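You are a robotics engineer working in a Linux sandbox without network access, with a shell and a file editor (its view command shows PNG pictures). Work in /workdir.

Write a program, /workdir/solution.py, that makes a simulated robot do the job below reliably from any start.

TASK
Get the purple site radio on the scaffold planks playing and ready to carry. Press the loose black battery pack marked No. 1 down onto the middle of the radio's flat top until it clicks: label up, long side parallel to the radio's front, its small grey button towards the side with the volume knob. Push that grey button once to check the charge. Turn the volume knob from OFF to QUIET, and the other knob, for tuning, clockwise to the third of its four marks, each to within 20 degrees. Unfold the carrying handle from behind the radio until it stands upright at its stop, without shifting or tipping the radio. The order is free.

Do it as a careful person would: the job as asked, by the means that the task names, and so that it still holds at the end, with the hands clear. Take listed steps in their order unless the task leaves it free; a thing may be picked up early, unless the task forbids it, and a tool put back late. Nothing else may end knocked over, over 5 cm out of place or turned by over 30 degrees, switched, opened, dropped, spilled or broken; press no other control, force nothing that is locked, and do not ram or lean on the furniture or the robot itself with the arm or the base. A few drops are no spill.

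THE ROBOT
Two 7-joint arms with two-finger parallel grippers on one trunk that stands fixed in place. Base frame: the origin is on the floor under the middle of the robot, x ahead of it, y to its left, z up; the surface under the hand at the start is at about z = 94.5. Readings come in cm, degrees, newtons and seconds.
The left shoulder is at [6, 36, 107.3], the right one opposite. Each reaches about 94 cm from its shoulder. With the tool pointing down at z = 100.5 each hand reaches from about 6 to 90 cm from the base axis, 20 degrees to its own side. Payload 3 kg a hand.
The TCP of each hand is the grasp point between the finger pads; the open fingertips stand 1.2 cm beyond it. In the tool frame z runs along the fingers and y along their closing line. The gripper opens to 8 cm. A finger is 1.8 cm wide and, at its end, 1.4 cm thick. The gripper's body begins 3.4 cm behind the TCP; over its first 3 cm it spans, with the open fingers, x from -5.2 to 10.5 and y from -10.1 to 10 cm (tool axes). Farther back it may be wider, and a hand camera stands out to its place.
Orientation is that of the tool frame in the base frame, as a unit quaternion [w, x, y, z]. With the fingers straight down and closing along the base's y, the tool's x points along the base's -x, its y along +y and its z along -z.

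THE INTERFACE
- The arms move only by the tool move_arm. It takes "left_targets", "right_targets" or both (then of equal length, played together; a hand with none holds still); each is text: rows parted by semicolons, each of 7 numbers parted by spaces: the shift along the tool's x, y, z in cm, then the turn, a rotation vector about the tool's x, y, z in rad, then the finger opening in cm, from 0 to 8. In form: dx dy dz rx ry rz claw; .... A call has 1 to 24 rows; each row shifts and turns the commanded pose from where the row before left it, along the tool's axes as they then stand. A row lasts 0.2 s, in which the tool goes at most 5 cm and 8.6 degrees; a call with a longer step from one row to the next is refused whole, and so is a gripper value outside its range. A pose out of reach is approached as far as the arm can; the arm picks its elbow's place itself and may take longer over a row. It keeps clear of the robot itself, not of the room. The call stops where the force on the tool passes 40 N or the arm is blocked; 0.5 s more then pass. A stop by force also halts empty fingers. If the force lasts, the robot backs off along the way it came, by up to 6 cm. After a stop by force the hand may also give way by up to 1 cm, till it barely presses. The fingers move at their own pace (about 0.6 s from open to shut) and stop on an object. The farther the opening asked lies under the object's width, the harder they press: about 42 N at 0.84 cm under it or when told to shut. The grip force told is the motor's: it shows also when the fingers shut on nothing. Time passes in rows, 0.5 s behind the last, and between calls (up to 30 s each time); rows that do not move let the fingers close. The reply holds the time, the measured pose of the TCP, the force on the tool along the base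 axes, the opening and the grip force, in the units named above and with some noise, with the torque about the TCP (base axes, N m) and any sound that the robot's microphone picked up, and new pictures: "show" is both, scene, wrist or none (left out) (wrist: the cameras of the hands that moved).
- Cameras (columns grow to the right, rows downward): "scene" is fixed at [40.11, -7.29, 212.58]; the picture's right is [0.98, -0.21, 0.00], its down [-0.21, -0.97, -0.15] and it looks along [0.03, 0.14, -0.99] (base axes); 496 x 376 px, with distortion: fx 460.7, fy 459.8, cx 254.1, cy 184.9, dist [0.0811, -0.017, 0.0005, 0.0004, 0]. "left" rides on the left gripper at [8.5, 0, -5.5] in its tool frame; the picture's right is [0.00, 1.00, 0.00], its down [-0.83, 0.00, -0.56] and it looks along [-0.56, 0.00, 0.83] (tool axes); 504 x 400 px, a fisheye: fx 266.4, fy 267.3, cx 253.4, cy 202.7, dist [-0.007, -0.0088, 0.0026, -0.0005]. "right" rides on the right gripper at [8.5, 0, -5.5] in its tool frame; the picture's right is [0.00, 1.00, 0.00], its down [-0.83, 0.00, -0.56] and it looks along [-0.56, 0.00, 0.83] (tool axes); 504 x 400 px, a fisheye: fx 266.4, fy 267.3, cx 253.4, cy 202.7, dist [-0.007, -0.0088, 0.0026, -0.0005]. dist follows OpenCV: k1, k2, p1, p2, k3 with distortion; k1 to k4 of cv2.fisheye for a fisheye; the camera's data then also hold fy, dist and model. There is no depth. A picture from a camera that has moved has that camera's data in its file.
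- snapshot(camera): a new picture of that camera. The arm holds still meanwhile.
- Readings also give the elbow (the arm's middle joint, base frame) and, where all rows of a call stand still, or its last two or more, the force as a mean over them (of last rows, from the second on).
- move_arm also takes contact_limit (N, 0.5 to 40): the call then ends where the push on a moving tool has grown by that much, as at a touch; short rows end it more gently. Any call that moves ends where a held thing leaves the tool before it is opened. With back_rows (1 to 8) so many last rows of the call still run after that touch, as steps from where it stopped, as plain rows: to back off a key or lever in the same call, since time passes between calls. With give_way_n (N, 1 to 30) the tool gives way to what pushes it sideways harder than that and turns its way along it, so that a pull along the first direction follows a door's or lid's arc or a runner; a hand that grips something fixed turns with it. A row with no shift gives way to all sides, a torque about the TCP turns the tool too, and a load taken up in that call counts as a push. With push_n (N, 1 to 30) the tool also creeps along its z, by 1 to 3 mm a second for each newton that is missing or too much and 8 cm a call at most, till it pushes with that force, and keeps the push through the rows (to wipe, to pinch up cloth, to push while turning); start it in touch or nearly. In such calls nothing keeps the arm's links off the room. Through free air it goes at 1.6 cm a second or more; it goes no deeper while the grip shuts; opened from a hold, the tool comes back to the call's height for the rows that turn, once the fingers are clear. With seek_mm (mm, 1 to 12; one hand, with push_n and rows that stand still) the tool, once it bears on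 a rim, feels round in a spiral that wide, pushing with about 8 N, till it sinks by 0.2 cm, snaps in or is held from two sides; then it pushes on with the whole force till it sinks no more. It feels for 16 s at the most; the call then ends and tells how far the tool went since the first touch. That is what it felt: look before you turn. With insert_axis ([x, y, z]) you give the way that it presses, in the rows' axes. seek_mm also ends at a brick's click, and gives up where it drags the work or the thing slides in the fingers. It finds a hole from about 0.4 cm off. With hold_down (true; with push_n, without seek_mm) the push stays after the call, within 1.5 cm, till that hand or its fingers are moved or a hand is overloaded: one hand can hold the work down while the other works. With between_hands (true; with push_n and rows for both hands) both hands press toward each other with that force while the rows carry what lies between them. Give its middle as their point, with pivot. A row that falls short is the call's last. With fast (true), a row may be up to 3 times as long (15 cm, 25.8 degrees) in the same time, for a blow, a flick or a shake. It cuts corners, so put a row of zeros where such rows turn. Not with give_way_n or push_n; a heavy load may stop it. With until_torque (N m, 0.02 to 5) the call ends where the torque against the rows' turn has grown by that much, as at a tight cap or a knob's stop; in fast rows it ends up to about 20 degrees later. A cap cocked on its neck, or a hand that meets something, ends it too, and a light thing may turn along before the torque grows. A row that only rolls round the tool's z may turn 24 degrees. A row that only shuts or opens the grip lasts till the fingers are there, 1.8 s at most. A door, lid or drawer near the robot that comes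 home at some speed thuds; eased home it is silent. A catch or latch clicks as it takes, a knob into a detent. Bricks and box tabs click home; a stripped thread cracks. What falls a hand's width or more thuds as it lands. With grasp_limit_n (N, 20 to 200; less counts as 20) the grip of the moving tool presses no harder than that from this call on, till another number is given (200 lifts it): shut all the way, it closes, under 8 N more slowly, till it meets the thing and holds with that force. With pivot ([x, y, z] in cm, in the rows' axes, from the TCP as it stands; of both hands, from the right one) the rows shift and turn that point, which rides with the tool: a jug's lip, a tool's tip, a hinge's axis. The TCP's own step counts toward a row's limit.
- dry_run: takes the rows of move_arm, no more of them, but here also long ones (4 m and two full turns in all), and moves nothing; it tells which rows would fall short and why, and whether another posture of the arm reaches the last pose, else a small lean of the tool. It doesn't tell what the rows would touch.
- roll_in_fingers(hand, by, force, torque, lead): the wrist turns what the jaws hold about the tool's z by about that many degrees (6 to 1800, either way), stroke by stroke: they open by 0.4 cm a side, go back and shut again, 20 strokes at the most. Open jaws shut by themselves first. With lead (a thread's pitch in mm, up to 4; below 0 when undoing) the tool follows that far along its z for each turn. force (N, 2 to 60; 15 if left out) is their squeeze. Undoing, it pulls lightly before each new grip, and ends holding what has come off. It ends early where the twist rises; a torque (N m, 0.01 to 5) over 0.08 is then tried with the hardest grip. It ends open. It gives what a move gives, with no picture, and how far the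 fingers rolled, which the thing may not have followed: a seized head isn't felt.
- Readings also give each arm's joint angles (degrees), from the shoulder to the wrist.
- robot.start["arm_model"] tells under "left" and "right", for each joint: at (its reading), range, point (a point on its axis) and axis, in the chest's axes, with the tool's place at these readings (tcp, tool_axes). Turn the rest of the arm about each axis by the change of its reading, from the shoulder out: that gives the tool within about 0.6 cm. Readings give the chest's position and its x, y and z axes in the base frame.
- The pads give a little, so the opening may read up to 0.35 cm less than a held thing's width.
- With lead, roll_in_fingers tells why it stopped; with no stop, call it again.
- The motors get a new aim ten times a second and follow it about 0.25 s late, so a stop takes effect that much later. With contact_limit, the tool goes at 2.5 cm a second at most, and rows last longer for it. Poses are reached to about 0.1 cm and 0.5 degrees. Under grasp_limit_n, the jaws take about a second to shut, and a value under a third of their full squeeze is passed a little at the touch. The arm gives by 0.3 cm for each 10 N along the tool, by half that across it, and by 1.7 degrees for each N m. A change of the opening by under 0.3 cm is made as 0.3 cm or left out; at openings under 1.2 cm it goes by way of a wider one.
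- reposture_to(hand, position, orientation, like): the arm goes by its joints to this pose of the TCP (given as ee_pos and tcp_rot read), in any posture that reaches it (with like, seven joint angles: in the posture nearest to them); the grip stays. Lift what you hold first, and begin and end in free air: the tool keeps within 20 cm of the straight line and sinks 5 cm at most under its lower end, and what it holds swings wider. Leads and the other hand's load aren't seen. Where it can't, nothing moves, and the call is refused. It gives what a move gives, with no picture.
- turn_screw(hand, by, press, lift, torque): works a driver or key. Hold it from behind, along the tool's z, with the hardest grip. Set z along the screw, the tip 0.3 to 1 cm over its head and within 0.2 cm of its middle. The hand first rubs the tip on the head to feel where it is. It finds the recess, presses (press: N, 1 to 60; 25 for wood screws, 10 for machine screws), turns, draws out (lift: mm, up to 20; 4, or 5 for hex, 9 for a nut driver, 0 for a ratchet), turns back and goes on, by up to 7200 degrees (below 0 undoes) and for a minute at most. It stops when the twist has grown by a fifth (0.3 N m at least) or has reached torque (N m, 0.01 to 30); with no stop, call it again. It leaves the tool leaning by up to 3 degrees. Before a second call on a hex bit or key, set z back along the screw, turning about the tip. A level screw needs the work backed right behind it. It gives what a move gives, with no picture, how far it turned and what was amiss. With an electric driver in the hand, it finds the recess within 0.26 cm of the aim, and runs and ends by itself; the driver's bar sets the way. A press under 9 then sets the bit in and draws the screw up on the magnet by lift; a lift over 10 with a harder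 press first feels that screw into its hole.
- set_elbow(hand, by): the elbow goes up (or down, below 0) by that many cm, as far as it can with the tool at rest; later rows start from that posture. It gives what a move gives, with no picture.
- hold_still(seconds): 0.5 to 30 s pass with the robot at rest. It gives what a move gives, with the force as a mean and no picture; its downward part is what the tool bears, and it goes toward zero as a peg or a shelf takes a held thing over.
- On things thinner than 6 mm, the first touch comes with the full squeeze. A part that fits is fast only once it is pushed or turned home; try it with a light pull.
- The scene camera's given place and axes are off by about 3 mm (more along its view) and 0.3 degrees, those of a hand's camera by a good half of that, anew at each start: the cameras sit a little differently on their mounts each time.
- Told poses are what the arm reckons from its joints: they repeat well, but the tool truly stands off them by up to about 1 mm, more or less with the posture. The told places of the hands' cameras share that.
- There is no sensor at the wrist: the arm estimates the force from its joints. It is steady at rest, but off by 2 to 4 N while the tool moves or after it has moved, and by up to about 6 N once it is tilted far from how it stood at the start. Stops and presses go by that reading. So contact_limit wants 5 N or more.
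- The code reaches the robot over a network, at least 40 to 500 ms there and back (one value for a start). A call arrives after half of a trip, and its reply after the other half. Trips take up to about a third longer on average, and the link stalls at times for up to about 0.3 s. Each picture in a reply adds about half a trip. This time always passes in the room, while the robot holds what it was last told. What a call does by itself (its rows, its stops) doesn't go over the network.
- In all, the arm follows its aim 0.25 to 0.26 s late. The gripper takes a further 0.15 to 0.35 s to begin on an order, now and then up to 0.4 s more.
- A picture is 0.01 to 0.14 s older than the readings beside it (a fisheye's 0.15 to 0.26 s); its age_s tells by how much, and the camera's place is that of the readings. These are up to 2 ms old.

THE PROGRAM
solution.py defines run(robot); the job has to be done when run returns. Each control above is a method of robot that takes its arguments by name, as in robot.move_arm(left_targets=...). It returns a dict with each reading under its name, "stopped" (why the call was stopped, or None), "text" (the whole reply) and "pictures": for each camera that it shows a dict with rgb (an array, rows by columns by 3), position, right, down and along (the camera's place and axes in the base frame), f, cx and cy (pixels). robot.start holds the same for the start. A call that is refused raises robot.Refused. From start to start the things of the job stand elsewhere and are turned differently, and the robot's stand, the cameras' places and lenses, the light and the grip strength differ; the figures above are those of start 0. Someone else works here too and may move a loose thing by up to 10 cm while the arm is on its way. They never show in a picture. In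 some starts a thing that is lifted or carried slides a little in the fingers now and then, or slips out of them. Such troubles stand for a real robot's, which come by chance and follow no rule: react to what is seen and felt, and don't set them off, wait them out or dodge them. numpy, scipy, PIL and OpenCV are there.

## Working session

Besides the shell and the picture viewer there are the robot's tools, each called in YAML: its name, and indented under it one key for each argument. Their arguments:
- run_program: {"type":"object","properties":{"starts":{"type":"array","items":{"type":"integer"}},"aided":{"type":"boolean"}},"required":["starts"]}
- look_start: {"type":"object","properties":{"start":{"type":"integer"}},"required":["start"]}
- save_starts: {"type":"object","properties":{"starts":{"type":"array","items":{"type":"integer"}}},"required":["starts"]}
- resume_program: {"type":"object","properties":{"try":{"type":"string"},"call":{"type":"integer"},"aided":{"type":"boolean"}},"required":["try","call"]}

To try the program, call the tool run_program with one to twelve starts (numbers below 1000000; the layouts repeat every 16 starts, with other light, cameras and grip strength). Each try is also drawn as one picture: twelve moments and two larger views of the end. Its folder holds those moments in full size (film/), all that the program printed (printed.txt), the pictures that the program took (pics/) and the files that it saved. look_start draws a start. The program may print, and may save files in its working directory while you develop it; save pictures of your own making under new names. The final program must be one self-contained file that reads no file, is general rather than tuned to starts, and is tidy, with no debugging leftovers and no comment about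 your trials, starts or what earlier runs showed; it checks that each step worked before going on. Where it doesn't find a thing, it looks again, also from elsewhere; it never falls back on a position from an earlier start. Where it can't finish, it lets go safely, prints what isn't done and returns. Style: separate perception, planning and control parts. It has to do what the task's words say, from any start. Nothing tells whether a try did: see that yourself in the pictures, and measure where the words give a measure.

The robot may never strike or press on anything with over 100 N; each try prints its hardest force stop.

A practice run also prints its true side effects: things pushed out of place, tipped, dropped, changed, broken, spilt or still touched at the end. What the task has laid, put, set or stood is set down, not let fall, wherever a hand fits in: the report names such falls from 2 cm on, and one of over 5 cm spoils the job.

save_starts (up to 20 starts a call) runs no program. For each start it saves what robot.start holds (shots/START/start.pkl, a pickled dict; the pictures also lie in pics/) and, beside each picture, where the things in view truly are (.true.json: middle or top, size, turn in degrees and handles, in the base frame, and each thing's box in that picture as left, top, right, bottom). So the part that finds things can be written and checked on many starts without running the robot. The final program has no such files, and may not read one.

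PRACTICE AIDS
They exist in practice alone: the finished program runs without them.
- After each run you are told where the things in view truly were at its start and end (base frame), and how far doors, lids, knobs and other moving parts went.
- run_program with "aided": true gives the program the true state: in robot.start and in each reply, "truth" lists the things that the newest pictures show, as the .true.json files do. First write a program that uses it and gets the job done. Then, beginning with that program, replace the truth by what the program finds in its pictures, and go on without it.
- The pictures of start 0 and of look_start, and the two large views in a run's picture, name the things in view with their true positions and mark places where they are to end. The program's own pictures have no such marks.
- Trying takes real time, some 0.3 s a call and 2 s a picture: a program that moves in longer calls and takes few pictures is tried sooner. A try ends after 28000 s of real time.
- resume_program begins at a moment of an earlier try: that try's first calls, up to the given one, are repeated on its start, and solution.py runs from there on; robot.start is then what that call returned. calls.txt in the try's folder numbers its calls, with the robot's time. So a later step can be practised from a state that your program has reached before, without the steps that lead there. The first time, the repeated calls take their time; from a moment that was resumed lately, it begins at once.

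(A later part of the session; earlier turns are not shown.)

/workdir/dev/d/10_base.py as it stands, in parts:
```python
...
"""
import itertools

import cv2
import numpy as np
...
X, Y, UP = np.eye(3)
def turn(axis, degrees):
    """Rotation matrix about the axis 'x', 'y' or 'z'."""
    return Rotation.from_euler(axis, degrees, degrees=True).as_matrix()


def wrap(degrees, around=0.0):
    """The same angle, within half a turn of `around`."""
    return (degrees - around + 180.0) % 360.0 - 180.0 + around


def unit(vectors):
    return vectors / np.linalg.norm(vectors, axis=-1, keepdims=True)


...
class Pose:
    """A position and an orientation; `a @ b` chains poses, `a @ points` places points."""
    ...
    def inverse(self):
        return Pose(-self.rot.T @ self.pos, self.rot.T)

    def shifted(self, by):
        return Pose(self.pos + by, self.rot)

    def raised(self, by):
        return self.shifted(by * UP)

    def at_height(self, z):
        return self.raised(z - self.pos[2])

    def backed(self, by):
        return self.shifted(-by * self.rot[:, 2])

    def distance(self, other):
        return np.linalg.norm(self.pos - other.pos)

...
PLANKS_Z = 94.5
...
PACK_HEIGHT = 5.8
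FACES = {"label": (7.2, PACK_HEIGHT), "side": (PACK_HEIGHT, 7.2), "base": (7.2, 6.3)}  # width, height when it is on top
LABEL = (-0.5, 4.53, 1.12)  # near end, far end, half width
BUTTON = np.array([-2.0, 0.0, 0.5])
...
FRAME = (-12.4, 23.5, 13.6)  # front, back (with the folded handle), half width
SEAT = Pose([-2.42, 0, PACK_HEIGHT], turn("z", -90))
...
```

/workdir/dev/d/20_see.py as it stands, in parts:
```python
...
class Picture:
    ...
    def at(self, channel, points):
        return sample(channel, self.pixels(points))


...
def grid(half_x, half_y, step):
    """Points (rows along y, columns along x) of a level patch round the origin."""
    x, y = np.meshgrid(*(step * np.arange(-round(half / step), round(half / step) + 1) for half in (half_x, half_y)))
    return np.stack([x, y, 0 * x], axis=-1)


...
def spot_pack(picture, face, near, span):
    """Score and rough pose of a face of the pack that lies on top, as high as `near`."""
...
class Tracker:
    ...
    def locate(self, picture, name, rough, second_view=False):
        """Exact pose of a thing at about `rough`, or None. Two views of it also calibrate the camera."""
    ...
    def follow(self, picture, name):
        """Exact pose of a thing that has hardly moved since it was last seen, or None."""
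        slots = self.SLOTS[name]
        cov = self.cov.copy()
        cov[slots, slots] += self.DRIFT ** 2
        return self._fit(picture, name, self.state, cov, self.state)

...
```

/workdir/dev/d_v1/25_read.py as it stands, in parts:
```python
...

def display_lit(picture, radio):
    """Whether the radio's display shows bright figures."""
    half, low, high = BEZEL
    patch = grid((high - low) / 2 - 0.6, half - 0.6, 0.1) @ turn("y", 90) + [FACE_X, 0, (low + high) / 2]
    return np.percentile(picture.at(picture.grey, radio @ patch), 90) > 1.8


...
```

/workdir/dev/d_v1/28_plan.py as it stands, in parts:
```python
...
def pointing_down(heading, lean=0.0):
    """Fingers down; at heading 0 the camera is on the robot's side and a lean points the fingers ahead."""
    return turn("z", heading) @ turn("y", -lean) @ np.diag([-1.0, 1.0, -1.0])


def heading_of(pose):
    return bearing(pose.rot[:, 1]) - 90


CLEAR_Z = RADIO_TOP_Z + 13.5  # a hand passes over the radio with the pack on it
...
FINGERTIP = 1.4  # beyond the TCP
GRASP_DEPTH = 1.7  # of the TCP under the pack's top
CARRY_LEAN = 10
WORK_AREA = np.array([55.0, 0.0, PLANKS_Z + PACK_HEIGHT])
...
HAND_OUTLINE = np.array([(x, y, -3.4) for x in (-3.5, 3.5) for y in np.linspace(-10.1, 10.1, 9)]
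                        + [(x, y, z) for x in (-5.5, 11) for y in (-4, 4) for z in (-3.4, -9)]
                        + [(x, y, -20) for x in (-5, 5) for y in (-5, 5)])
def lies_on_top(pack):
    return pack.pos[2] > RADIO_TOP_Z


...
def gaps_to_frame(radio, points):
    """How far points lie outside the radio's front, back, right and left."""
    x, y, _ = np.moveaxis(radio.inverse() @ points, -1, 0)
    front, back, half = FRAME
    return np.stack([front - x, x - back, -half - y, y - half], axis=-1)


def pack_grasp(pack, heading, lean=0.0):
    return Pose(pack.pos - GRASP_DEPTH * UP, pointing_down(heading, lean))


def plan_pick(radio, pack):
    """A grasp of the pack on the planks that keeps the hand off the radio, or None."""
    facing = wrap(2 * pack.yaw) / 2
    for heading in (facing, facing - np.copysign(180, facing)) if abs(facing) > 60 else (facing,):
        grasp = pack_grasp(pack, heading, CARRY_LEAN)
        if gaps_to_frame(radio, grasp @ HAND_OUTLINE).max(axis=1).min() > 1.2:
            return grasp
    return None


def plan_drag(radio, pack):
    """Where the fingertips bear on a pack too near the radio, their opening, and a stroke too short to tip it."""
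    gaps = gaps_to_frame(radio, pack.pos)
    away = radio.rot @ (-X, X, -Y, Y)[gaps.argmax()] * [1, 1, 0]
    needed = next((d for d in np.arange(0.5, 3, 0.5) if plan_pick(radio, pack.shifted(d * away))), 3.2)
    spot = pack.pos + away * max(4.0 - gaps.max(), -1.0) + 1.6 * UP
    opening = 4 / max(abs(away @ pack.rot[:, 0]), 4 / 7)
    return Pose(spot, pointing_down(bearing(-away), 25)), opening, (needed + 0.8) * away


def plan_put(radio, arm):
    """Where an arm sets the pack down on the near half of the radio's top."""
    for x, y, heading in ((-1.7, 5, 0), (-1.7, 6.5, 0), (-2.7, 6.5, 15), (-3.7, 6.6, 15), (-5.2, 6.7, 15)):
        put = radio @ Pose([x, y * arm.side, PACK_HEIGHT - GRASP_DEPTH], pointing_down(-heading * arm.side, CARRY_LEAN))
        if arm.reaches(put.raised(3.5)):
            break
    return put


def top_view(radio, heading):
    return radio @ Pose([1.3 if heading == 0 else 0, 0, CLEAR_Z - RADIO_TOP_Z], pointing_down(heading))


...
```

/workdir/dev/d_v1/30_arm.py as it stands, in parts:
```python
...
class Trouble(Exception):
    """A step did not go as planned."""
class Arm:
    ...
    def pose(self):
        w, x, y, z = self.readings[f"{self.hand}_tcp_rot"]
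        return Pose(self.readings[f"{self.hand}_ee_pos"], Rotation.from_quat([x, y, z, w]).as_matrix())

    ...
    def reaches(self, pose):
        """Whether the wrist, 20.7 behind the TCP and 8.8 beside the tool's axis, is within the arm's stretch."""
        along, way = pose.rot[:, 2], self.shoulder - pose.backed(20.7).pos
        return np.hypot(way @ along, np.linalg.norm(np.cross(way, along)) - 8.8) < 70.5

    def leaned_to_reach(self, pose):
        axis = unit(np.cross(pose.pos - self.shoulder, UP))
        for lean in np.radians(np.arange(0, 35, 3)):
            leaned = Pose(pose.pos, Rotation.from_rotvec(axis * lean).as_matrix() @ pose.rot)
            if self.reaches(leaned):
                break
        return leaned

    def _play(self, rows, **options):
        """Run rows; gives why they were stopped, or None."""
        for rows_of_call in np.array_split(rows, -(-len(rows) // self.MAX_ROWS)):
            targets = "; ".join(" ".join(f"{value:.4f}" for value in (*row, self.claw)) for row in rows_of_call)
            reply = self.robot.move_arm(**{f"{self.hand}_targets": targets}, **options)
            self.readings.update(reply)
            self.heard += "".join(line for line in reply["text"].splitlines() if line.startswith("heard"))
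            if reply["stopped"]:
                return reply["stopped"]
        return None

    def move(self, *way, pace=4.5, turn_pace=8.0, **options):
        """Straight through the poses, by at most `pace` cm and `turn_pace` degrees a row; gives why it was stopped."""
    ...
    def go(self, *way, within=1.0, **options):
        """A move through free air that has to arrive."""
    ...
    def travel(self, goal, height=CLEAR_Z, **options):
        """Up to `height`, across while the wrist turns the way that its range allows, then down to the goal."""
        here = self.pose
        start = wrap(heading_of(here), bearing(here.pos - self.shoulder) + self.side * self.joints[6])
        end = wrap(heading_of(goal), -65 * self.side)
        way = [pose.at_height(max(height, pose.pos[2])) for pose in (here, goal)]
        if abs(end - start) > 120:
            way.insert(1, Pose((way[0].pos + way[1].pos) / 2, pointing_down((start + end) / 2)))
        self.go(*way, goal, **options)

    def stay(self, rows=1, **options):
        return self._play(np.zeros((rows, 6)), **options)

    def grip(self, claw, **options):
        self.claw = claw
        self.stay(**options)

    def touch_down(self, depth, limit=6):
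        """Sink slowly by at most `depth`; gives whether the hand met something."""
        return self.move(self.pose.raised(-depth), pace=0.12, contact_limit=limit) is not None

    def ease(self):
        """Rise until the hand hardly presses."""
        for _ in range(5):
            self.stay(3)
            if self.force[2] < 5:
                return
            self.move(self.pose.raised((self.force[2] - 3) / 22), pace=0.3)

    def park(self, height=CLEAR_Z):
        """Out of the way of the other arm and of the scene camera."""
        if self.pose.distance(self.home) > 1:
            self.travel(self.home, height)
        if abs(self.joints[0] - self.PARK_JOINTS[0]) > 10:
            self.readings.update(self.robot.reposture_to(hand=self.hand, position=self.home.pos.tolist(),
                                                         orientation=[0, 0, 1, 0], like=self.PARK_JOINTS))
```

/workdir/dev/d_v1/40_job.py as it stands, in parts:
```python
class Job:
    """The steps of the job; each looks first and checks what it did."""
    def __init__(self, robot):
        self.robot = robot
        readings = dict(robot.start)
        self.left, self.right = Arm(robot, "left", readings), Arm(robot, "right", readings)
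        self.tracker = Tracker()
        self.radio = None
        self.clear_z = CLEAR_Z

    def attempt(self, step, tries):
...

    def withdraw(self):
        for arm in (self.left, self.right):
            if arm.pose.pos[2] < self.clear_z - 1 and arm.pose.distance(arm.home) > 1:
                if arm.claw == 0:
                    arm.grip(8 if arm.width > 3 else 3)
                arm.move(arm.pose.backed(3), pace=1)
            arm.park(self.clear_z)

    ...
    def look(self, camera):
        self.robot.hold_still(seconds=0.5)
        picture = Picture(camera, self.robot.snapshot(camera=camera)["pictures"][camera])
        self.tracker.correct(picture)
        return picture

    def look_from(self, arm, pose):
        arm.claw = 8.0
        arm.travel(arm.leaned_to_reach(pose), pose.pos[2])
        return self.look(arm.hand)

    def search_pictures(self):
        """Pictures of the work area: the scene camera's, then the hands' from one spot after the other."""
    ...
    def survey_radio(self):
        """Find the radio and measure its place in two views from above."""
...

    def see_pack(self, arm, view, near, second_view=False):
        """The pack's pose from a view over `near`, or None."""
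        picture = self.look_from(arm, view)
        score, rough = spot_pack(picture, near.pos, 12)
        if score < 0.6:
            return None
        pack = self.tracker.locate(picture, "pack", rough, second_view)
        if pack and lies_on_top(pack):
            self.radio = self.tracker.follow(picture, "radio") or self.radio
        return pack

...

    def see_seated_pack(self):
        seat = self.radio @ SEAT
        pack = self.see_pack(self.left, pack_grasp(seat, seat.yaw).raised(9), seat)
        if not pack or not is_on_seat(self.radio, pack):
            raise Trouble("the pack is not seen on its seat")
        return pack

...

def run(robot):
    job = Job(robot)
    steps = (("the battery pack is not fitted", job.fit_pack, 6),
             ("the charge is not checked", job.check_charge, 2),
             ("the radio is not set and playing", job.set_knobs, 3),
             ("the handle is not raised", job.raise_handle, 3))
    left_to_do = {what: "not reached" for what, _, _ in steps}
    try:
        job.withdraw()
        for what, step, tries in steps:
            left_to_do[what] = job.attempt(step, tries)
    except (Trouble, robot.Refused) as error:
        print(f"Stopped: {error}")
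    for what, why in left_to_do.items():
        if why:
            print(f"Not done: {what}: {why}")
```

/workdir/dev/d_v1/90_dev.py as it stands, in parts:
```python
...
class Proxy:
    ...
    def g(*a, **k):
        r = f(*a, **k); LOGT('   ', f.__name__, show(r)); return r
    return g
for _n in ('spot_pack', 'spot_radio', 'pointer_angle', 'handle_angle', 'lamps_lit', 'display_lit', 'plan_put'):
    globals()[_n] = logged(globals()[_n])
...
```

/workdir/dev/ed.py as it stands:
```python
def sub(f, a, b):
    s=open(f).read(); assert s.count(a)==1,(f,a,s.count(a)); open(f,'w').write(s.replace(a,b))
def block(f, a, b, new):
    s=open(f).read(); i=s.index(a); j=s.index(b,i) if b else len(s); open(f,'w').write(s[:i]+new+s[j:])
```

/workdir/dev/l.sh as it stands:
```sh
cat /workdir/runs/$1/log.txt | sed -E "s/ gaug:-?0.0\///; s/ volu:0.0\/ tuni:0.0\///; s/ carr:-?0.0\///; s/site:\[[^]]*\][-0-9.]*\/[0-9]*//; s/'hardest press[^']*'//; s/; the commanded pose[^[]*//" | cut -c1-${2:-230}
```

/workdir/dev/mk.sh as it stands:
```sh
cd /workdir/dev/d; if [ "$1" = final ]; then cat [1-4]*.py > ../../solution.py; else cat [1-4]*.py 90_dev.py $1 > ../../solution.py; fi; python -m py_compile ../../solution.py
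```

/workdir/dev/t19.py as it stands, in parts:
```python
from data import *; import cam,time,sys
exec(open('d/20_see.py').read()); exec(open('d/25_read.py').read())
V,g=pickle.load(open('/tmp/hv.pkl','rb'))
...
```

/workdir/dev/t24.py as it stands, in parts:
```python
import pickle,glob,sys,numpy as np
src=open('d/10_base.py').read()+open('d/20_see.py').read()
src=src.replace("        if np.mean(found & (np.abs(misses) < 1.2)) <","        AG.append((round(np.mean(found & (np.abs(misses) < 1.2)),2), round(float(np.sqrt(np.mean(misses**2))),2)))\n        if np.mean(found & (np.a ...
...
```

```bash
cd /workdir/dev/d; python - <<'E'
exec(open('../ed.py').read())
# ---- perception
sub('25_read.py','''def display_lit(''','''def label_shows(picture, pack, outward):
    """Whether the white label is on that upright face of a pack that lies on its side."""
    width, height = FACES["side"]
    face = grid(4.5, 2.0, 0.1) @ turn("x", 90) + [0, np.sign(outward @ pack.rot[:, 1]) * width / 2, -height / 2]
    darkest, lightest = np.percentile(picture.at(picture.white, pack @ face), (20, 92))
    return lightest - darkest > 0.7


def display_lit(''')
# ---- planning
block('28_plan.py','def pack_grasp(','def plan_drag(','''def pack_grasp(pack, heading, lean=0.0):
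    return pack @ Pose(-GRASP_DEPTH * UP, pointing_down(heading - pack.yaw, lean))


def pack_view(pack, heading, ahead=0.0):
    return Pose(pack.pos + ahead * turn("z", heading) @ X, pointing_down(heading)).at_height(CLEAR_Z)


def plan_pick(radio, pack, arm):
    """A grasp of the pack on the planks that keeps the hand off the radio, or None."""
    grasp = pack_grasp(pack, wrap(2 * pack.yaw, -60 * arm.side) / 2, CARRY_LEAN)
    return grasp if gaps_to_frame(radio, grasp @ HAND_OUTLINE).max(axis=1).min() > 1.2 else None


''')
sub('28_plan.py','def plan_drag(radio, pack):','def plan_drag(radio, pack, arm):')
sub('28_plan.py','if plan_pick(radio, pack.shifted(d * away))), 3.2)','if plan_pick(radio, pack.shifted(d * away), arm)), 3.2)')
block('28_plan.py','def plan_put(','def top_view(','''def plan_way_up(radio, grasp, arm):
    """The way from a grasp on the planks to just above the near half of the radio's top."""
    for x, y, heading in ((-1.7, 5, 0), (-1.7, 6.5, 0), (-2.7, 6.5, 15), (-3.7, 6.6, 15), (-5.2, 6.7, 15)):
        put = radio @ Pose([x, y * arm.side, PACK_HEIGHT - GRASP_DEPTH], pointing_down(-heading * arm.side, CARRY_LEAN))
        if arm.reaches(put.raised(3.5)):
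            break
    over = next((put.raised(z) for z in np.arange(6, 3.5, -0.5) if arm.reaches(put.raised(z))), put.raised(3.5))
    return grasp.at_height(over.pos[2]), over, put.raised(3)


def plan_turning_place(radio, free_spot, face, arm):
    """Where a fallen pack has room to be tipped either way: beside the radio, abreast of a spot known to be free."""
    place = radio @ Pose([(radio.inverse() @ free_spot)[0] - 2.5, arm.side * (FRAME[2] + 14.5), 0])
    return place.at_height(PLANKS_Z + FACES[face][1])


def plan_way_aside(grasp, place):
    """A low way to just above the turning place that goes round the radio."""
    put = pack_grasp(place, place.yaw, CARRY_LEAN)
    lifted = grasp.raised(7)
    return lifted, lifted.shifted(Y * (put.pos - grasp.pos)), put.raised(7), put.raised(3)


def plan_tip(pack, face, way, arm):
    """Where the fingertips bear near an upper edge of the pack, their opening, and a stroke that tips it that way."""
    spot = pack.pos + way * (FACES[face][0] / 2 - 0.7) + FINGERTIP * UP
    return Pose(spot, pointing_down(wrap(2 * pack.yaw) / 2 - 90 * arm.side)), 4.0, 6.5 * way


''')
# ---- arm
sub('30_arm.py','''    def _play(''','''    def drawn_in_to_reach(self, pose):
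        inward = unit((self.shoulder - pose.pos) * [1, 1, 0])
        return pose.shifted(inward * next((by for by in range(20) if self.reaches(pose.shifted(by * inward))), 0))

    def _play(''')
sub('30_arm.py','''        way = [pose.at_height(max(height, pose.pos[2])) for pose in (here, goal)]
''','''        way = [self.drawn_in_to_reach(pose.at_height(max(height, pose.pos[2]))) for pose in (here, goal)]
''')
# ---- job
block('40_job.py','        self.clear_z = CLEAR_Z\n','    def withdraw(','''        self.pack_place = None
        self.clear_z = CLEAR_Z

    def attempt(self, step, tries):
        """Try a step until it works; gives the last trouble or None."""
        for _ in range(tries):
            try:
                return step()
            except (Trouble, self.robot.Refused) as error:
                trouble = error
        return trouble

''')
block('40_job.py','    def see_pack(','    def see_seated_pack(','''    def see_pack(self, arm, view, near, face="label", second_view=False):
        """The pose of the pack's upper face from a view over `near`, or None."""
        picture = self.look_from(arm, view)
        for span in (2.5, 12):
            score, pack = spot_pack(picture, face, near.pos, span)
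            if face != "label" and score > 0.63:
                return pack
            if face == "label" and score > 0.55 and self.tracker.locate(picture, "pack", pack, second_view):
                if lies_on_top(pack):
                    self.radio = self.tracker.follow(picture, "radio") or self.radio
                return self.tracker.pose("pack")
        return None

    def pack_guesses(self, picture):
        """Upper faces and rough poses that the pack may have, the likeliest first."""
        areas = [("label", WORK_AREA, 45), ("label", self.radio @ (PACK_HEIGHT * UP), 9)]
        if self.pack_place:
            areas += [(face, self.pack_place.at_height(PLANKS_Z + FACES[face][1]).pos, 24) for face in ("side", "base")]
        guesses = [(*spot_pack(picture, face, near, span), face) for face, near, span in areas]
        return [(face, rough) for score, rough, face in sorted(guesses, key=lambda guess: -guess[0]) if score > 0.55]

    def find_pack(self):
        """The pack's pose and upper face, on the planks or on the radio, and the arm that has come over it."""
        for picture in self.search_pictures():
            for face, pack in self.pack_guesses(picture):
                on_left = lies_on_top(pack) or pack.pos[1] > self.radio.pos[1] + 5
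                arm, other = (self.left, self.right) if on_left else (self.right, self.left)
                other.park(self.clear_z)
                for second_view, heading in enumerate((0,) if lies_on_top(pack) else (-90 * arm.side, 0)):
                    pack = pack and self.see_pack(arm, pack_view(pack, heading), pack, face, second_view)
                if pack:
                    self.pack_place = self.pack_place or pack
                    return pack, face, arm
        raise Trouble("the pack was not found")

    # ----------------------------------------------------------------------------------- the battery

    def fit_pack(self):
        self.survey_radio()
        for _ in range(6):
            pack, face, arm = self.find_pack()
            if lies_on_top(pack):
                return self.seat(pack)
            grasp = self.pick(arm, pack, face)
            if face == "label":
                self.carry(arm, face, grasp, plan_way_up(self.radio, grasp, arm))
                arm.go(arm.pose.shifted([-8, 12 * arm.side, 2]))
            else:
                place = plan_turning_place(self.radio, self.pack_place.pos, face, arm)
                self.carry(arm, face, grasp, plan_way_aside(grasp, place))
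                self.tip_over(arm, place, face)
        raise Trouble("the pack does not come to lie on the radio")

    def look_closer(self, arm, above, pack, face="label"):
        """Come down to `above`, turning only where the hand is clear of the radio, and see the pack from there."""
        if arm.elbow_inside:
            arm.park()
        if abs(wrap(heading_of(above) - heading_of(arm.pose))) > 10 or arm.pose.distance(above) > 6:
            arm.travel(above.at_height(max(CLEAR_Z, above.pos[2])))
        arm.claw = 8.0
        arm.go(above, pace=2)
        pack = self.see_pack(arm, above, pack, face)
        if not pack:
            raise Trouble("the pack is no longer where it was seen")
        return pack

    def pick(self, arm, pack, face):
        """Grip the pack on the planks, first drawing it away from the radio if need be; gives the grasp."""
        for _ in range(8):
            grasp = plan_pick(self.radio, pack, arm)
            above = grasp.raised(13).shifted(-4 * grasp.rot[:, 0]) if grasp else plan_drag(self.radio, pack, arm)[0].raised(6)
            expected, pack = pack, self.look_closer(arm, above, pack, face)
            if pack.distance(expected) > 1.5:
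                continue
            if not plan_pick(self.radio, pack, arm):
                pack = pack.shifted(self.drag(arm, *plan_drag(self.radio, pack, arm)))
            elif grasp:
                return self.take(arm, pack, face, plan_pick(self.radio, pack, arm))
        raise Trouble("the pack lies too near the radio to be taken")

    @staticmethod
    def drag(arm, touch, opening, stroke):
        """Bear on the pack's top with the fingertips and draw them along; gives the stroke."""
        arm.claw = opening
        if not arm.move(touch.raised(0.6), pace=0.3, contact_limit=6):
            arm.touch_down(1.4)
        arm.stay(4, push_n=11)
        arm.move(arm.pose.shifted(stroke), pace=0.4, push_n=11)
        arm.go(arm.pose.at_height(touch.pos[2] + 6), pace=1.5)
        return stroke

    def tip_over(self, arm, pack, face):
        """Give a fallen pack a quarter turn about its long axis, the way that brings its label up."""
        above = Pose(pack.pos + 4 * arm.side * Y, pointing_down(pack.yaw - 90 * arm.side)).raised(12)
        pack = self.look_closer(arm, above, pack, face)
        outward = pack.rot[:, 1] * np.sign(arm.side * pack.rot[1, 1])
        way = outward if face == "side" and not label_shows(self.look(arm.hand), pack, outward) else -outward
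        touch, opening, stroke = plan_tip(pack, face, way, arm)
        arm.go(touch.raised(4), pace=2)
        self.drag(arm, touch, opening, stroke)

    def take(self, arm, pack, face, grasp):
        arm.go(grasp.shifted(4 * pack.rot[:, 2]), within=0.1)
        if arm.move(grasp, pace=0.3, contact_limit=8):
            raise Trouble("the fingers met something on their way round the pack")
        arm.grip(0, grasp_limit_n=200)
        self.check_hold(arm, face)
        return grasp

    @staticmethod
    def check_hold(arm, face="label"):
        if abs(arm.width - FACES[face][0]) > 0.5:
            raise Trouble("the pack is not in the fingers")

    def set_down(self, arm, face="label"):
        """Lower the pack until it stands flat, and let go."""
        arm.touch_down(arm.pose.pos[2] - PLANKS_Z)
        self.check_hold(arm, face)
        arm.stay(4, push_n=12)
        arm.ease()
        arm.grip(8)
        arm.go(arm.pose.backed(4.5), pace=1)

    def carry(self, arm, face, grasp, way):
        """Carry the pack along the way and set it down there, or back where it was if the way is blocked."""
        try:
            arm.go(grasp.raised(3), pace=1)
            arm.go(*way, pace=3)
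        except Trouble:
            self.check_hold(arm, face)
            arm.move(grasp.at_height(arm.pose.pos[2]), grasp.raised(3), pace=2, contact_limit=15)
            self.set_down(arm, face)
            raise
        self.set_down(arm, face)

    def seat(self, pack):
        """Move the pack that lies on the radio's top onto its seat and press until it snaps in."""
        arm = self.left
        pack = self.look_closer(arm, arm.leaned_to_reach(pack_view(pack, pack.yaw)), pack)
        self.take(arm, pack, "label", pack_grasp(pack, pack.yaw))
        seated = self.radio @ SEAT @ pack.inverse() @ arm.pose
        try:
            arm.travel(seated.raised(2), max(seated.pos[2], arm.pose.pos[2]) + 2, pace=1, turn_pace=6)
            for options in ({}, {"seek_mm": 8}):
                arm.go(seated.raised(2), within=0.1, pace=0.5)
                arm.heard = ""
                arm.touch_down(2.8)
                self.check_hold(arm)
                arm.stay(15, push_n=30, **options)
                if "snap" in arm.heard:
                    break
        except Trouble:
            self.check_hold(arm)
            self.set_down(arm)
            raise
        arm.ease()
        arm.grip(8)
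        arm.go(arm.pose.raised(4), pace=1)
        if "snap" not in arm.heard:
            raise Trouble("the pack did not click in")
        self.see_seated_pack()

''')
block('40_job.py','def run(robot):',None,'''def run(robot):
    job = Job(robot)
    for what, step, tries in (("the battery pack is not fitted", job.fit_pack, 6),
                              ("the charge is not checked", job.check_charge, 2),
                              ("the radio is not set and playing", job.set_knobs, 3),
                              ("the handle is not raised", job.raise_handle, 3),
                              ("the hands are not parked", job.withdraw, 3)):
        trouble = job.attempt(step, tries)
        if trouble:
            print(f"Not done: {what}: {trouble}")
''')
sub('90_dev.py',"'plan_put'):","'label_shows'):")
E
cat > ../x_res.py <<'E'

def run(robot):
    if 'arm_model' not in robot.start:
        robot.start['arm_model'] = {h: {'point': [[6, 36 * s, 0]]} for h, s in (('left', 1), ('right', -1))}
    job = Job(Proxy(robot))
    job.withdraw(); job.survey_radio()
    job.pack_place = Pose(PLACE)
    print(job.attempt(job.fit_pack, 2)); job.withdraw()
E
cd ..; for r in 212 215 220 208 209 217; do echo $r; sh l.sh 026_start$r 150 | grep snap | sed -n '5p'; cat ../runs/026_start$r/printed.txt | head -3;  tail -2 ../runs/026_start$r/calls.txt | cut -c1-100; done
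```

```text
212
#18 snap 4 right see_pack  batt:[53.0, -23.0, 97.4]0.0/0
LANDED [ -7.6 -19.8 -23.3] 16.0 0 [94.5, 100.3]
LANDED [ -3.5 -35.1 -23.3] -65.0 0 [94.5, 100.3]
LANDED [-12.6 -17.7 -22.6] -13.0 90 [94.5, 101.7]
157 303.4 s hold_still
158 303.7 s snapshot
215
#18 snap 4 right see_pack  batt:[48.0, -8.0, 97.4]0.0/0
LANDED [-19.9 -34.6 -22.9] -66.0 176 [94.5, 101.1]
75 147.8 s hold_still
76 148.2 s snapshot
220
#19 snap 4 right see_pack  batt:[48.0, -13.0, 97.4]0.0/0
LANDED [ -3.1 -32.2 -22.9] -97.0 176 [94.5, 101.1]
62 113.9 s hold_still
63 114.2 s snapshot
208
#19 snap 4 right see_pack  batt:[53.0, -13.0, 97.4]0.0/0
LANDED [ 10.4 -25.5 -23.3] 35.0 0 [94.5, 100.3]
LANDED [ 1.2 -9.5  3.8] 36.0 8 [120.7, 128.2]
101 191.9 s hold_still
102 192.2 s snapshot
209
#18 snap 4 right see_pack  batt:[48.0, -8.0, 97.4]0.0/0
LANDED [ -5.9 -25.1 -23.3] 8.0 0 [94.5, 100.3]
LANDED [ -3.9 -10.1   3.6] 12.0 14 [120.5, 128.1]
111 208.4 s hold_still
112 208.6 s snapshot
217
#19 snap 4 right see_pack  batt:[53.0, -13.0, 97.4]0.0/0
LANDED [ -1.3 -11.3   3.9] 0.0 18 [120.7, 128.5]
63 107.3 s hold_still
64 107.4 s snapshot
```

```bash
cd /workdir/dev; cat > res.sh <<'E'
sh /workdir/dev/mk.sh ../x_res.py; echo "PLACE=[$1,$2,100.3]" >> /workdir/solution.py
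E
sh res.sh 53 -23
```

```text
(no output)
```

resume_program:
  try: "026_start212"
  call: 156
  aided: true

```text
start 212: the program ran to its end; ended at 472 s after 87 calls; force stops 0; side effects: battery tipped; battery was dropped, not set down; picture: runs/027_start212/film.png
truly, at the start (base frame, cm): site radio middle [56.6, 1.0, 108.3], turned -90.0 degrees; battery gauge button middle [51.0, -23.0, 100.7], slid to -0.0 (shut 0.0, open 0.3); radio volume knob middle [48.5, 6.0, 108.0], turned to 0.0 degrees (shut 0.0, open 180.0); radio tuning knob middle [48.5, -4.0, 108.0], turned to 0.0 degrees (shut 0.0, open 210.0); radio carrying handle middle [76.2, 1.0, 118.8], turned to -0.0 degrees (shut 0.0, open 90.0)
truly, at the end (base frame, cm): site radio middle [56.7, 1.3, 108.3], turned -91.0 degrees; radio volume knob middle [48.6, 6.4, 108.0], turned to 0.0 degrees (shut 0.0, open 180.0); radio tuning knob middle [48.5, -3.6, 108.0], turned to 0.0 degrees (shut 0.0, open 210.0); radio carrying handle middle [76.3, 1.0, 118.8], turned to -0.0 degrees (shut 0.0, open 90.0)
truly, parts that move: battery gauge button slides from 0 (shut) to 3 (open) mm: -0 at the start, -0 to -0 on the way, -0 at the end; radio volume knob turns from 0 (shut) to 180 (open) degrees: 0 at the start, 0 to 0 on the way, 0 at the end; radio tuning knob turns from 0 (shut) to 210 (open) degrees: 0 at the start, 0 to 0 on the way, 0 at the end; radio carrying handle turns from 0 (shut) to 90 (open) degrees: -0 at the start, -0 to -0 on the way, -0 at the end; screw gun bit turns from 0 (shut) to 360 (open) degrees: -0.2 at the start, -0.2 to -0.2 on the way, -0.2 at the end; laser pendulum switch turns from 0 (shut) to 60 (open) degrees: -0 at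 the start, -0 to -0 on the way, -0 at the end; screw gun direction switch turns from 0 (shut) to 60 (open) degrees: 0 at the start, 0 to 0 on the way, 0 at the end; screw gun trigger slides from 0 (shut) to 8 (open) mm: -0 at the start, -0 to -0 on the way, -0 at the end
the pack is no longer where it was seen
```

```bash
cd /workdir/dev; sh l.sh 027_start212 190 | sed -E 's/ q \[[^]]*\]//' | head -130
```

```text
#1 r 11  > 305.3 [23.88, -42.01, 139.92] F [0.4, -1.2, -2.7] w 8.0  
#2 r 1 reposture_to > 306.7 [23.98, -42.0, 139.95] F [0.3, -1.2, -3.1] w 8.0  
#4 snap 0 scene search_pictures 
    spot_radio <[ 58.6   1.6 120.7] 0.0>
#5 l 15  > 312.6 [59.86, 1.61, 134.25] F [0.3, -1.2, -1.1] w 8.0  
#7 snap 1 left survey_radio  batt:[45.0, -16.4, 98.1]-13.0/90
    spot_radio <[ 57.8   0.8 120.7] 0.0>
    locate <[ 58.02   1.26 120.73] -1.3>
#8 l 14  > 318.0 [57.82, 0.79, 134.27] F [2.0, -1.0, -2.5] w 8.0  
#10 snap 2 left survey_radio  batt:[45.0, -16.4, 98.1]-13.0/90
    spot_radio <[ 58.22   1.18 120.7 ] -3.0>
    locate <[ 57.9    1.28 120.72] -1.4>
#11 l 14  > 323.5 [23.89, 41.88, 140.04] F [2.1, -1.3, -1.7] w 8.0  
#12 l 1 reposture_to > 325.1 [24.0, 42.02, 139.97] F [-0.1, -3.0, -1.8] w 8.0  
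#14 snap 3 scene search_pictures 
    spot_radio <[ 58.6   1.6 120.7] 0.0>
#15 l 15  > 331.0 [59.76, 1.46, 134.3] F [1.1, -1.6, 0.0] w 8.0  
#17 snap 4 left survey_radio  batt:[45.0, -16.4, 98.1]-13.0/90
    spot_radio <[ 57.36   0.86 120.7 ] -3.0>
    locate <[ 57.84   1.3  120.74] -1.2>
#18 l 14  > 336.4 [57.36, 0.85, 134.16] F [0.8, 0.6, -1.6] w 8.0  
#20 snap 5 left survey_radio  batt:[45.0, -16.4, 98.1]-13.0/90
    spot_radio <[ 58.18   1.22 120.7 ] -3.0>
    locate <[ 57.88   1.26 120.71] -1.3>
#21 l 14  > 341.8 [23.93, 41.96, 140.02] F [0.8, -1.9, -1.9] w 8.0  
#22 l 1 reposture_to > 343.4 [23.98, 42.01, 140.04] F [1.2, -1.0, -3.0] w 8.0  
#24 snap 6 scene search_pictures 
    spot_pack 0.58 <[ 51.07  33.33 100.3 ] 24.0>
    spot_pack 0.31 <[ 54.23  -9.75 126.51] 12.0>
    spot_pack 0.48 <[ 45.4  -15.48 101.7 ] -14.0>
    spot_pack 0.53 <[ 56.07 -34.26 100.8 ] -4.0>
#25 l 14  > 349.4 [51.1, 33.29, 134.1] F [0.6, 0.7, -1.8] w 8.0  
#27 snap 7 left see_pack 
    spot_pack 0.34 <[ 50.26  33.67 100.3 ] -74.0>
    spot_pack 0.39 <[ 39.33  28.18 100.3 ] -8.0>
#28 l 14  > 355.7 [24.0, 42.08, 139.94] F [0.5, -2.2, -1.3] w 8.0  
#29 r 9  > 358.4 [48.0, -22.08, 141.61] F [-0.3, -1.1, -0.7] w 8.0  
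#31 snap 8 right search_pictures  batt:[45.0, -16.4, 98.1]-13.0/90
    spot_pack 0.66 <[ 89.2   -8.24 100.3 ] -176.0>
    spot_pack 0.56 <[ 50.23   5.91 126.51] 2.0>
    spot_pack 0.79 <[ 44.67 -16.06 101.7 ] 166.0>
    spot_pack 0.56 <[ 82.77 -42.72 100.8 ] 104.0>
#32 r 14  > 364.4 [44.66, -16.06, 134.15] F [1.1, -0.5, -0.4] w 8.0  
#34 snap 9 right see_pack  batt:[45.0, -16.4, 98.1]-13.0/90
    spot_pack 0.79 <[ 45.19 -16.04 101.7 ] 166.0>
#35 r 14  > 369.9 [45.2, -16.06, 134.22] F [1.6, -0.3, -1.6] w 8.0  
#37 snap 10 right see_pack  batt:[45.0, -16.4, 98.1]-13.0/90
    spot_pack 0.81 <[ 44.64 -15.96 101.7 ] 166.0>
#38 r 14  > 375.3 [44.64, -16.04, 134.11] F [0.7, 0.5, -0.6] w 8.0  
#39 r 13  > 378.7 [44.68, -16.05, 109.37] F [-0.4, 1.3, -1.9] w 8.0  
#40 r 3  > 380.1 [44.66, -15.98, 109.29] F [-0.5, 0.7, -1.5] w 8.0  
#42 snap 11 right see_pack  batt:[45.0, -16.4, 98.1]-13.0/90
    spot_pack 0.62 <[ 45.43 -16.1  101.7 ] 168.0>
    spot_pack 0.62 <[ 45.43 -16.1  101.7 ] -12.0>
TROUBLE the pack is no longer where it was seen
#43 r 4  > 383.8 [44.64, -17.19, 112.01] F [0.8, 0.1, -2.6] w 8.0  
#44 r 18  > 388.2 [23.9, -42.04, 140.04] F [-0.5, -2.0, -2.4] w 8.0  
#45 r 1 reposture_to > 389.6 [24.0, -41.98, 139.97] F [0.0, -2.1, -3.1] w 8.0  
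#47 snap 12 scene search_pictures 
    spot_radio <[ 58.6   1.6 120.7] 0.0>
#48 l 15  > 395.5 [59.83, 1.63, 134.12] F [-1.7, -3.4, -0.3] w 8.0  
#50 snap 13 left survey_radio  batt:[45.0, -16.4, 98.1]-13.0/90
    spot_radio <[ 57.36   0.86 120.7 ] -3.0>
    locate <[ 57.87   1.26 120.76] -1.3>
#51 l 14  > 400.9 [57.43, 0.81, 134.2] F [1.0, -3.4, -0.3] w 8.0  
#53 snap 14 left survey_radio  batt:[45.0, -16.4, 98.1]-13.0/90
    spot_radio <[ 58.18   1.22 120.7 ] -3.0>
    locate <[ 57.88   1.27 120.72] -1.3>
#54 l 14  > 407.0 [23.89, 41.81, 139.97] F [0.6, -0.6, -2.3] w 8.0  
#55 l 1 reposture_to > 408.6 [24.06, 41.98, 139.98] F [-0.3, -0.5, -2.0] w 8.0  
#57 snap 15 scene search_pictures 
    spot_pack 0.58 <[ 51.07  33.33 100.3 ] 24.0>
    spot_pack 0.31 <[ 54.13  -9.76 126.52] 12.0>
    spot_pack 0.49 <[ 45.4  -15.48 101.7 ] -14.0>
    spot_pack 0.53 <[ 56.07 -34.26 100.8 ] -4.0>
#58 l 14  > 414.8 [51.03, 33.37, 134.23] F [0.8, -0.9, -1.9] w 8.0  
#60 snap 16 left see_pack 
    spot_pack 0.34 <[ 50.19  33.54 100.3 ] -74.0>
    spot_pack 0.39 <[ 39.31  28.1  100.3 ] -8.0>
#61 l 14  > 420.3 [24.05, 41.89, 140.11] F [1.2, 0.1, -0.9] w 8.0  
#62 r 9  > 423.0 [48.0, -22.06, 141.7] F [1.4, -2.0, -0.8] w 8.0  
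#64 snap 17 right search_pictures  batt:[45.0, -16.4, 98.1]-13.0/90
    spot_pack 0.67 <[ 89.5   -8.25 100.3 ] -178.0>
    spot_pack 0.55 <[ 50.29   5.91 126.52] 4.0>
    spot_pack 0.79 <[ 44.67 -16.06 101.7 ] 166.0>
    spot_pack 0.57 <[ 82.74 -42.68 100.8 ] 102.0>
#65 r 14  > 429.0 [44.74, -16.1, 134.1] F [0.1, 0.1, -1.8] w 8.0  
#67 snap 18 right see_pack  batt:[45.0, -16.4, 98.1]-13.0/90
    spot_pack 0.79 <[ 45.19 -16.04 101.7 ] 166.0>
#68 r 14  > 434.5 [45.17, -16.06, 134.24] F [0.5, -2.0, -0.6] w 8.0  
#70 snap 19 right see_pack  batt:[45.0, -16.4, 98.1]-13.0/90
    spot_pack 0.81 <[ 44.55 -15.94 101.7 ] 166.0>
#71 r 14  > 440.0 [44.61, -15.94, 134.19] F [-0.9, -0.4, -0.2] w 8.0  
#72 r 13  > 443.4 [44.46, -15.95, 109.31] F [-0.5, -0.8, -1.0] w 8.0  
#73 r 3  > 444.8 [44.63, -16.03, 109.37] F [-0.3, -0.4, -0.5] w 8.0  
#75 snap 20 right see_pack  batt:[45.0, -16.4, 98.1]-13.0/90
    spot_pack 0.63 <[ 45.43 -16.09 101.7 ] -12.0>
#76 r 19 {'contact_limit': 6} > 451.3 [45.3, -16.07, 103.84] F [0.7, -0.8, 0.5] w 7.01  
#77 r 12 {'contact_limit': 6} > 453.8 [45.32, -16.06, 103.27] F [-0.2, -1.4, 1.1] w 7.01 stopped in row 8 (right hand): CONTACT much as was a 
#78 r 4 {'push_n': 11} > 455.4 [45.46, -15.99, 103.26] F [-0.7, -3.6, 8.3] w 7.01  
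#79 r 10 {'push_n': 11} > 458.2 [45.37, -19.33, 103.33] F [-1.3, 8.7, 17.6] w 6.97  
#80 r 4  > 459.8 [45.28, -19.59, 108.51] F [-0.6, -0.5, -1.7] w 7.01  
#81 r 1  > 461.3 [45.37, -19.04, 109.22] F [-0.4, -1.1, -0.8] w 8.0  
#82 r 3  > 462.7 [45.38, -19.11, 109.31] F [0.0, -0.9, -0.6] w 8.0  
#84 snap 21 right see_pack  batt:[45.0, -19.2, 98.1]-14.0/90
    spot_pack 0.58 <[ 45.44 -18.98 101.7 ] 166.0>
    spot_pack 0.58 <[ 45.44 -18.98 101.7 ] 166.0>
TROUBLE the pack is no longer where it was seen
#85 r 3  > 466.1 [45.34, -20.47, 111.99] F [-1.3, 0.8, -1.3] w 8.0  
#86 r 18  > 470.6 [23.79, -41.8, 140.13] F [2.0, -0.3, -1.9] w 8.0  
#87 r 1 reposture_to > 472.1 [24.02, -42.0, 140.0] F [1.5, -0.1, -0.6] w 8.0  
```

```bash
cd /workdir/dev/d; python - <<'E'
exec(open('../ed.py').read())
block('40_job.py','        for span in (2.5, 12):','    def find_pack(','''        for span, least_score in ((2.5, 0.5), (12, FACES[face].least_score)):
            score, pack = spot_pack(picture, face, near.pos, span)
            if score > least_score and face == "label":
                pack = self.tracker.locate(picture, "pack", pack, second_view)
            if score > least_score and pack:
                if lies_on_top(pack):
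                    self.radio = self.tracker.follow(picture, "radio") or self.radio
                return pack
        return None

    def pack_guesses(self, picture):
        """Upper faces and rough poses that the pack may have, the likeliest first."""
        areas = [("label", WORK_AREA, 45), ("label", self.radio @ (PACK_HEIGHT * UP), 9)]
        if self.pack_place:
            areas += [(face, self.pack_place.at_height(PLANKS_Z + FACES[face].height).pos, 24) for face in ("side", "base")]
        guesses = sorted(((*spot_pack(picture, face, near, span), face) for face, near, span in areas), key=lambda g: -g[0])
        return [(face, rough) for score, rough, face in guesses if score > FACES[face].least_score]

''')
sub('10_base.py','''FACES = {"label": (7.2, PACK_HEIGHT), "side": (PACK_HEIGHT, 7.2), "base": (7.2, 6.3)}  # width, height when it is on top
''','''Face = namedtuple("Face", "width height least_score")  # height when it lies on top; the score of a match to believe
FACES = {"label": Face(7.2, PACK_HEIGHT, 0.55), "side": Face(PACK_HEIGHT, 7.2, 0.63), "base": Face(7.2, 6.3, 0.63)}
''')
sub('10_base.py','import itertools\n','import itertools\nfrom collections import namedtuple\n')
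for f in ('20_see.py','25_read.py','28_plan.py','40_job.py'):
    s=open(f).read().replace('FACES[face][0]','FACES[face].width').replace('FACES[face][1]','FACES[face].height').replace('width, height = FACES["side"]','width, height, _ = FACES["side"]'); open(f,'w').write(s)
E
cd ..; sh res.sh 53 -23
```

```text
(no output)
```

resume_program:
  try: "026_start212"
  call: 156
  aided: true

```text
start 212: the program ran to its end; ended at 656 s after 172 calls; force stops 0; side effects: battery was dropped, not set down; picture: runs/028_start212/film.png
truly, at the start (base frame, cm): site radio middle [56.6, 1.0, 108.3], turned -90.0 degrees; battery gauge button middle [51.0, -23.0, 100.7], slid to -0.0 (shut 0.0, open 0.3); radio volume knob middle [48.5, 6.0, 108.0], turned to 0.0 degrees (shut 0.0, open 180.0); radio tuning knob middle [48.5, -4.0, 108.0], turned to 0.0 degrees (shut 0.0, open 210.0); radio carrying handle middle [76.2, 1.0, 118.8], turned to -0.0 degrees (shut 0.0, open 90.0)
truly, at the end (base frame, cm): site radio middle [56.6, 1.3, 108.3], turned -91.0 degrees; battery gauge button middle [55.5, 3.3, 127.0], slid to -0.0 (shut 0.0, open 0.3); radio volume knob middle [48.6, 6.4, 108.0], turned to 0.0 degrees (shut 0.0, open 180.0); radio tuning knob middle [48.4, -3.6, 108.0], turned to 0.0 degrees (shut 0.0, open 210.0); radio carrying handle middle [76.1, 1.0, 118.9], turned to -0.0 degrees (shut 0.0, open 90.0)
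truly, parts that move: battery gauge button slides from 0 (shut) to 3 (open) mm: -0 at the start, -0 to -0 on the way, -0 at the end; radio volume knob turns from 0 (shut) to 180 (open) degrees: 0 at the start, 0 to 0 on the way, 0 at the end; radio tuning knob turns from 0 (shut) to 210 (open) degrees: 0 at the start, 0 to 0 on the way, 0 at the end; radio carrying handle turns from 0 (shut) to 90 (open) degrees: -0 at the start, -0 to -0 on the way, -0 at the end; screw gun direction switch turns from 0 (shut) to 60 (open) degrees: 0 at the start, 0 to 0 on the way, 0 at the end; screw gun trigger slides from 0 (shut) to 8 (open) mm: -0 at the start, -0 to -0 on the way, -0 at the end; screw gun bit turns from 0 (shut) to 360 (open) degrees: -0.2 at the start, -0.2 to -0.2 on the way, -0.2 at the end; laser pendulum switch turns from 0 (shut) to 60 (open) degrees: -0 at the start, -0 to -0 on the way, -0 at the end
None
```

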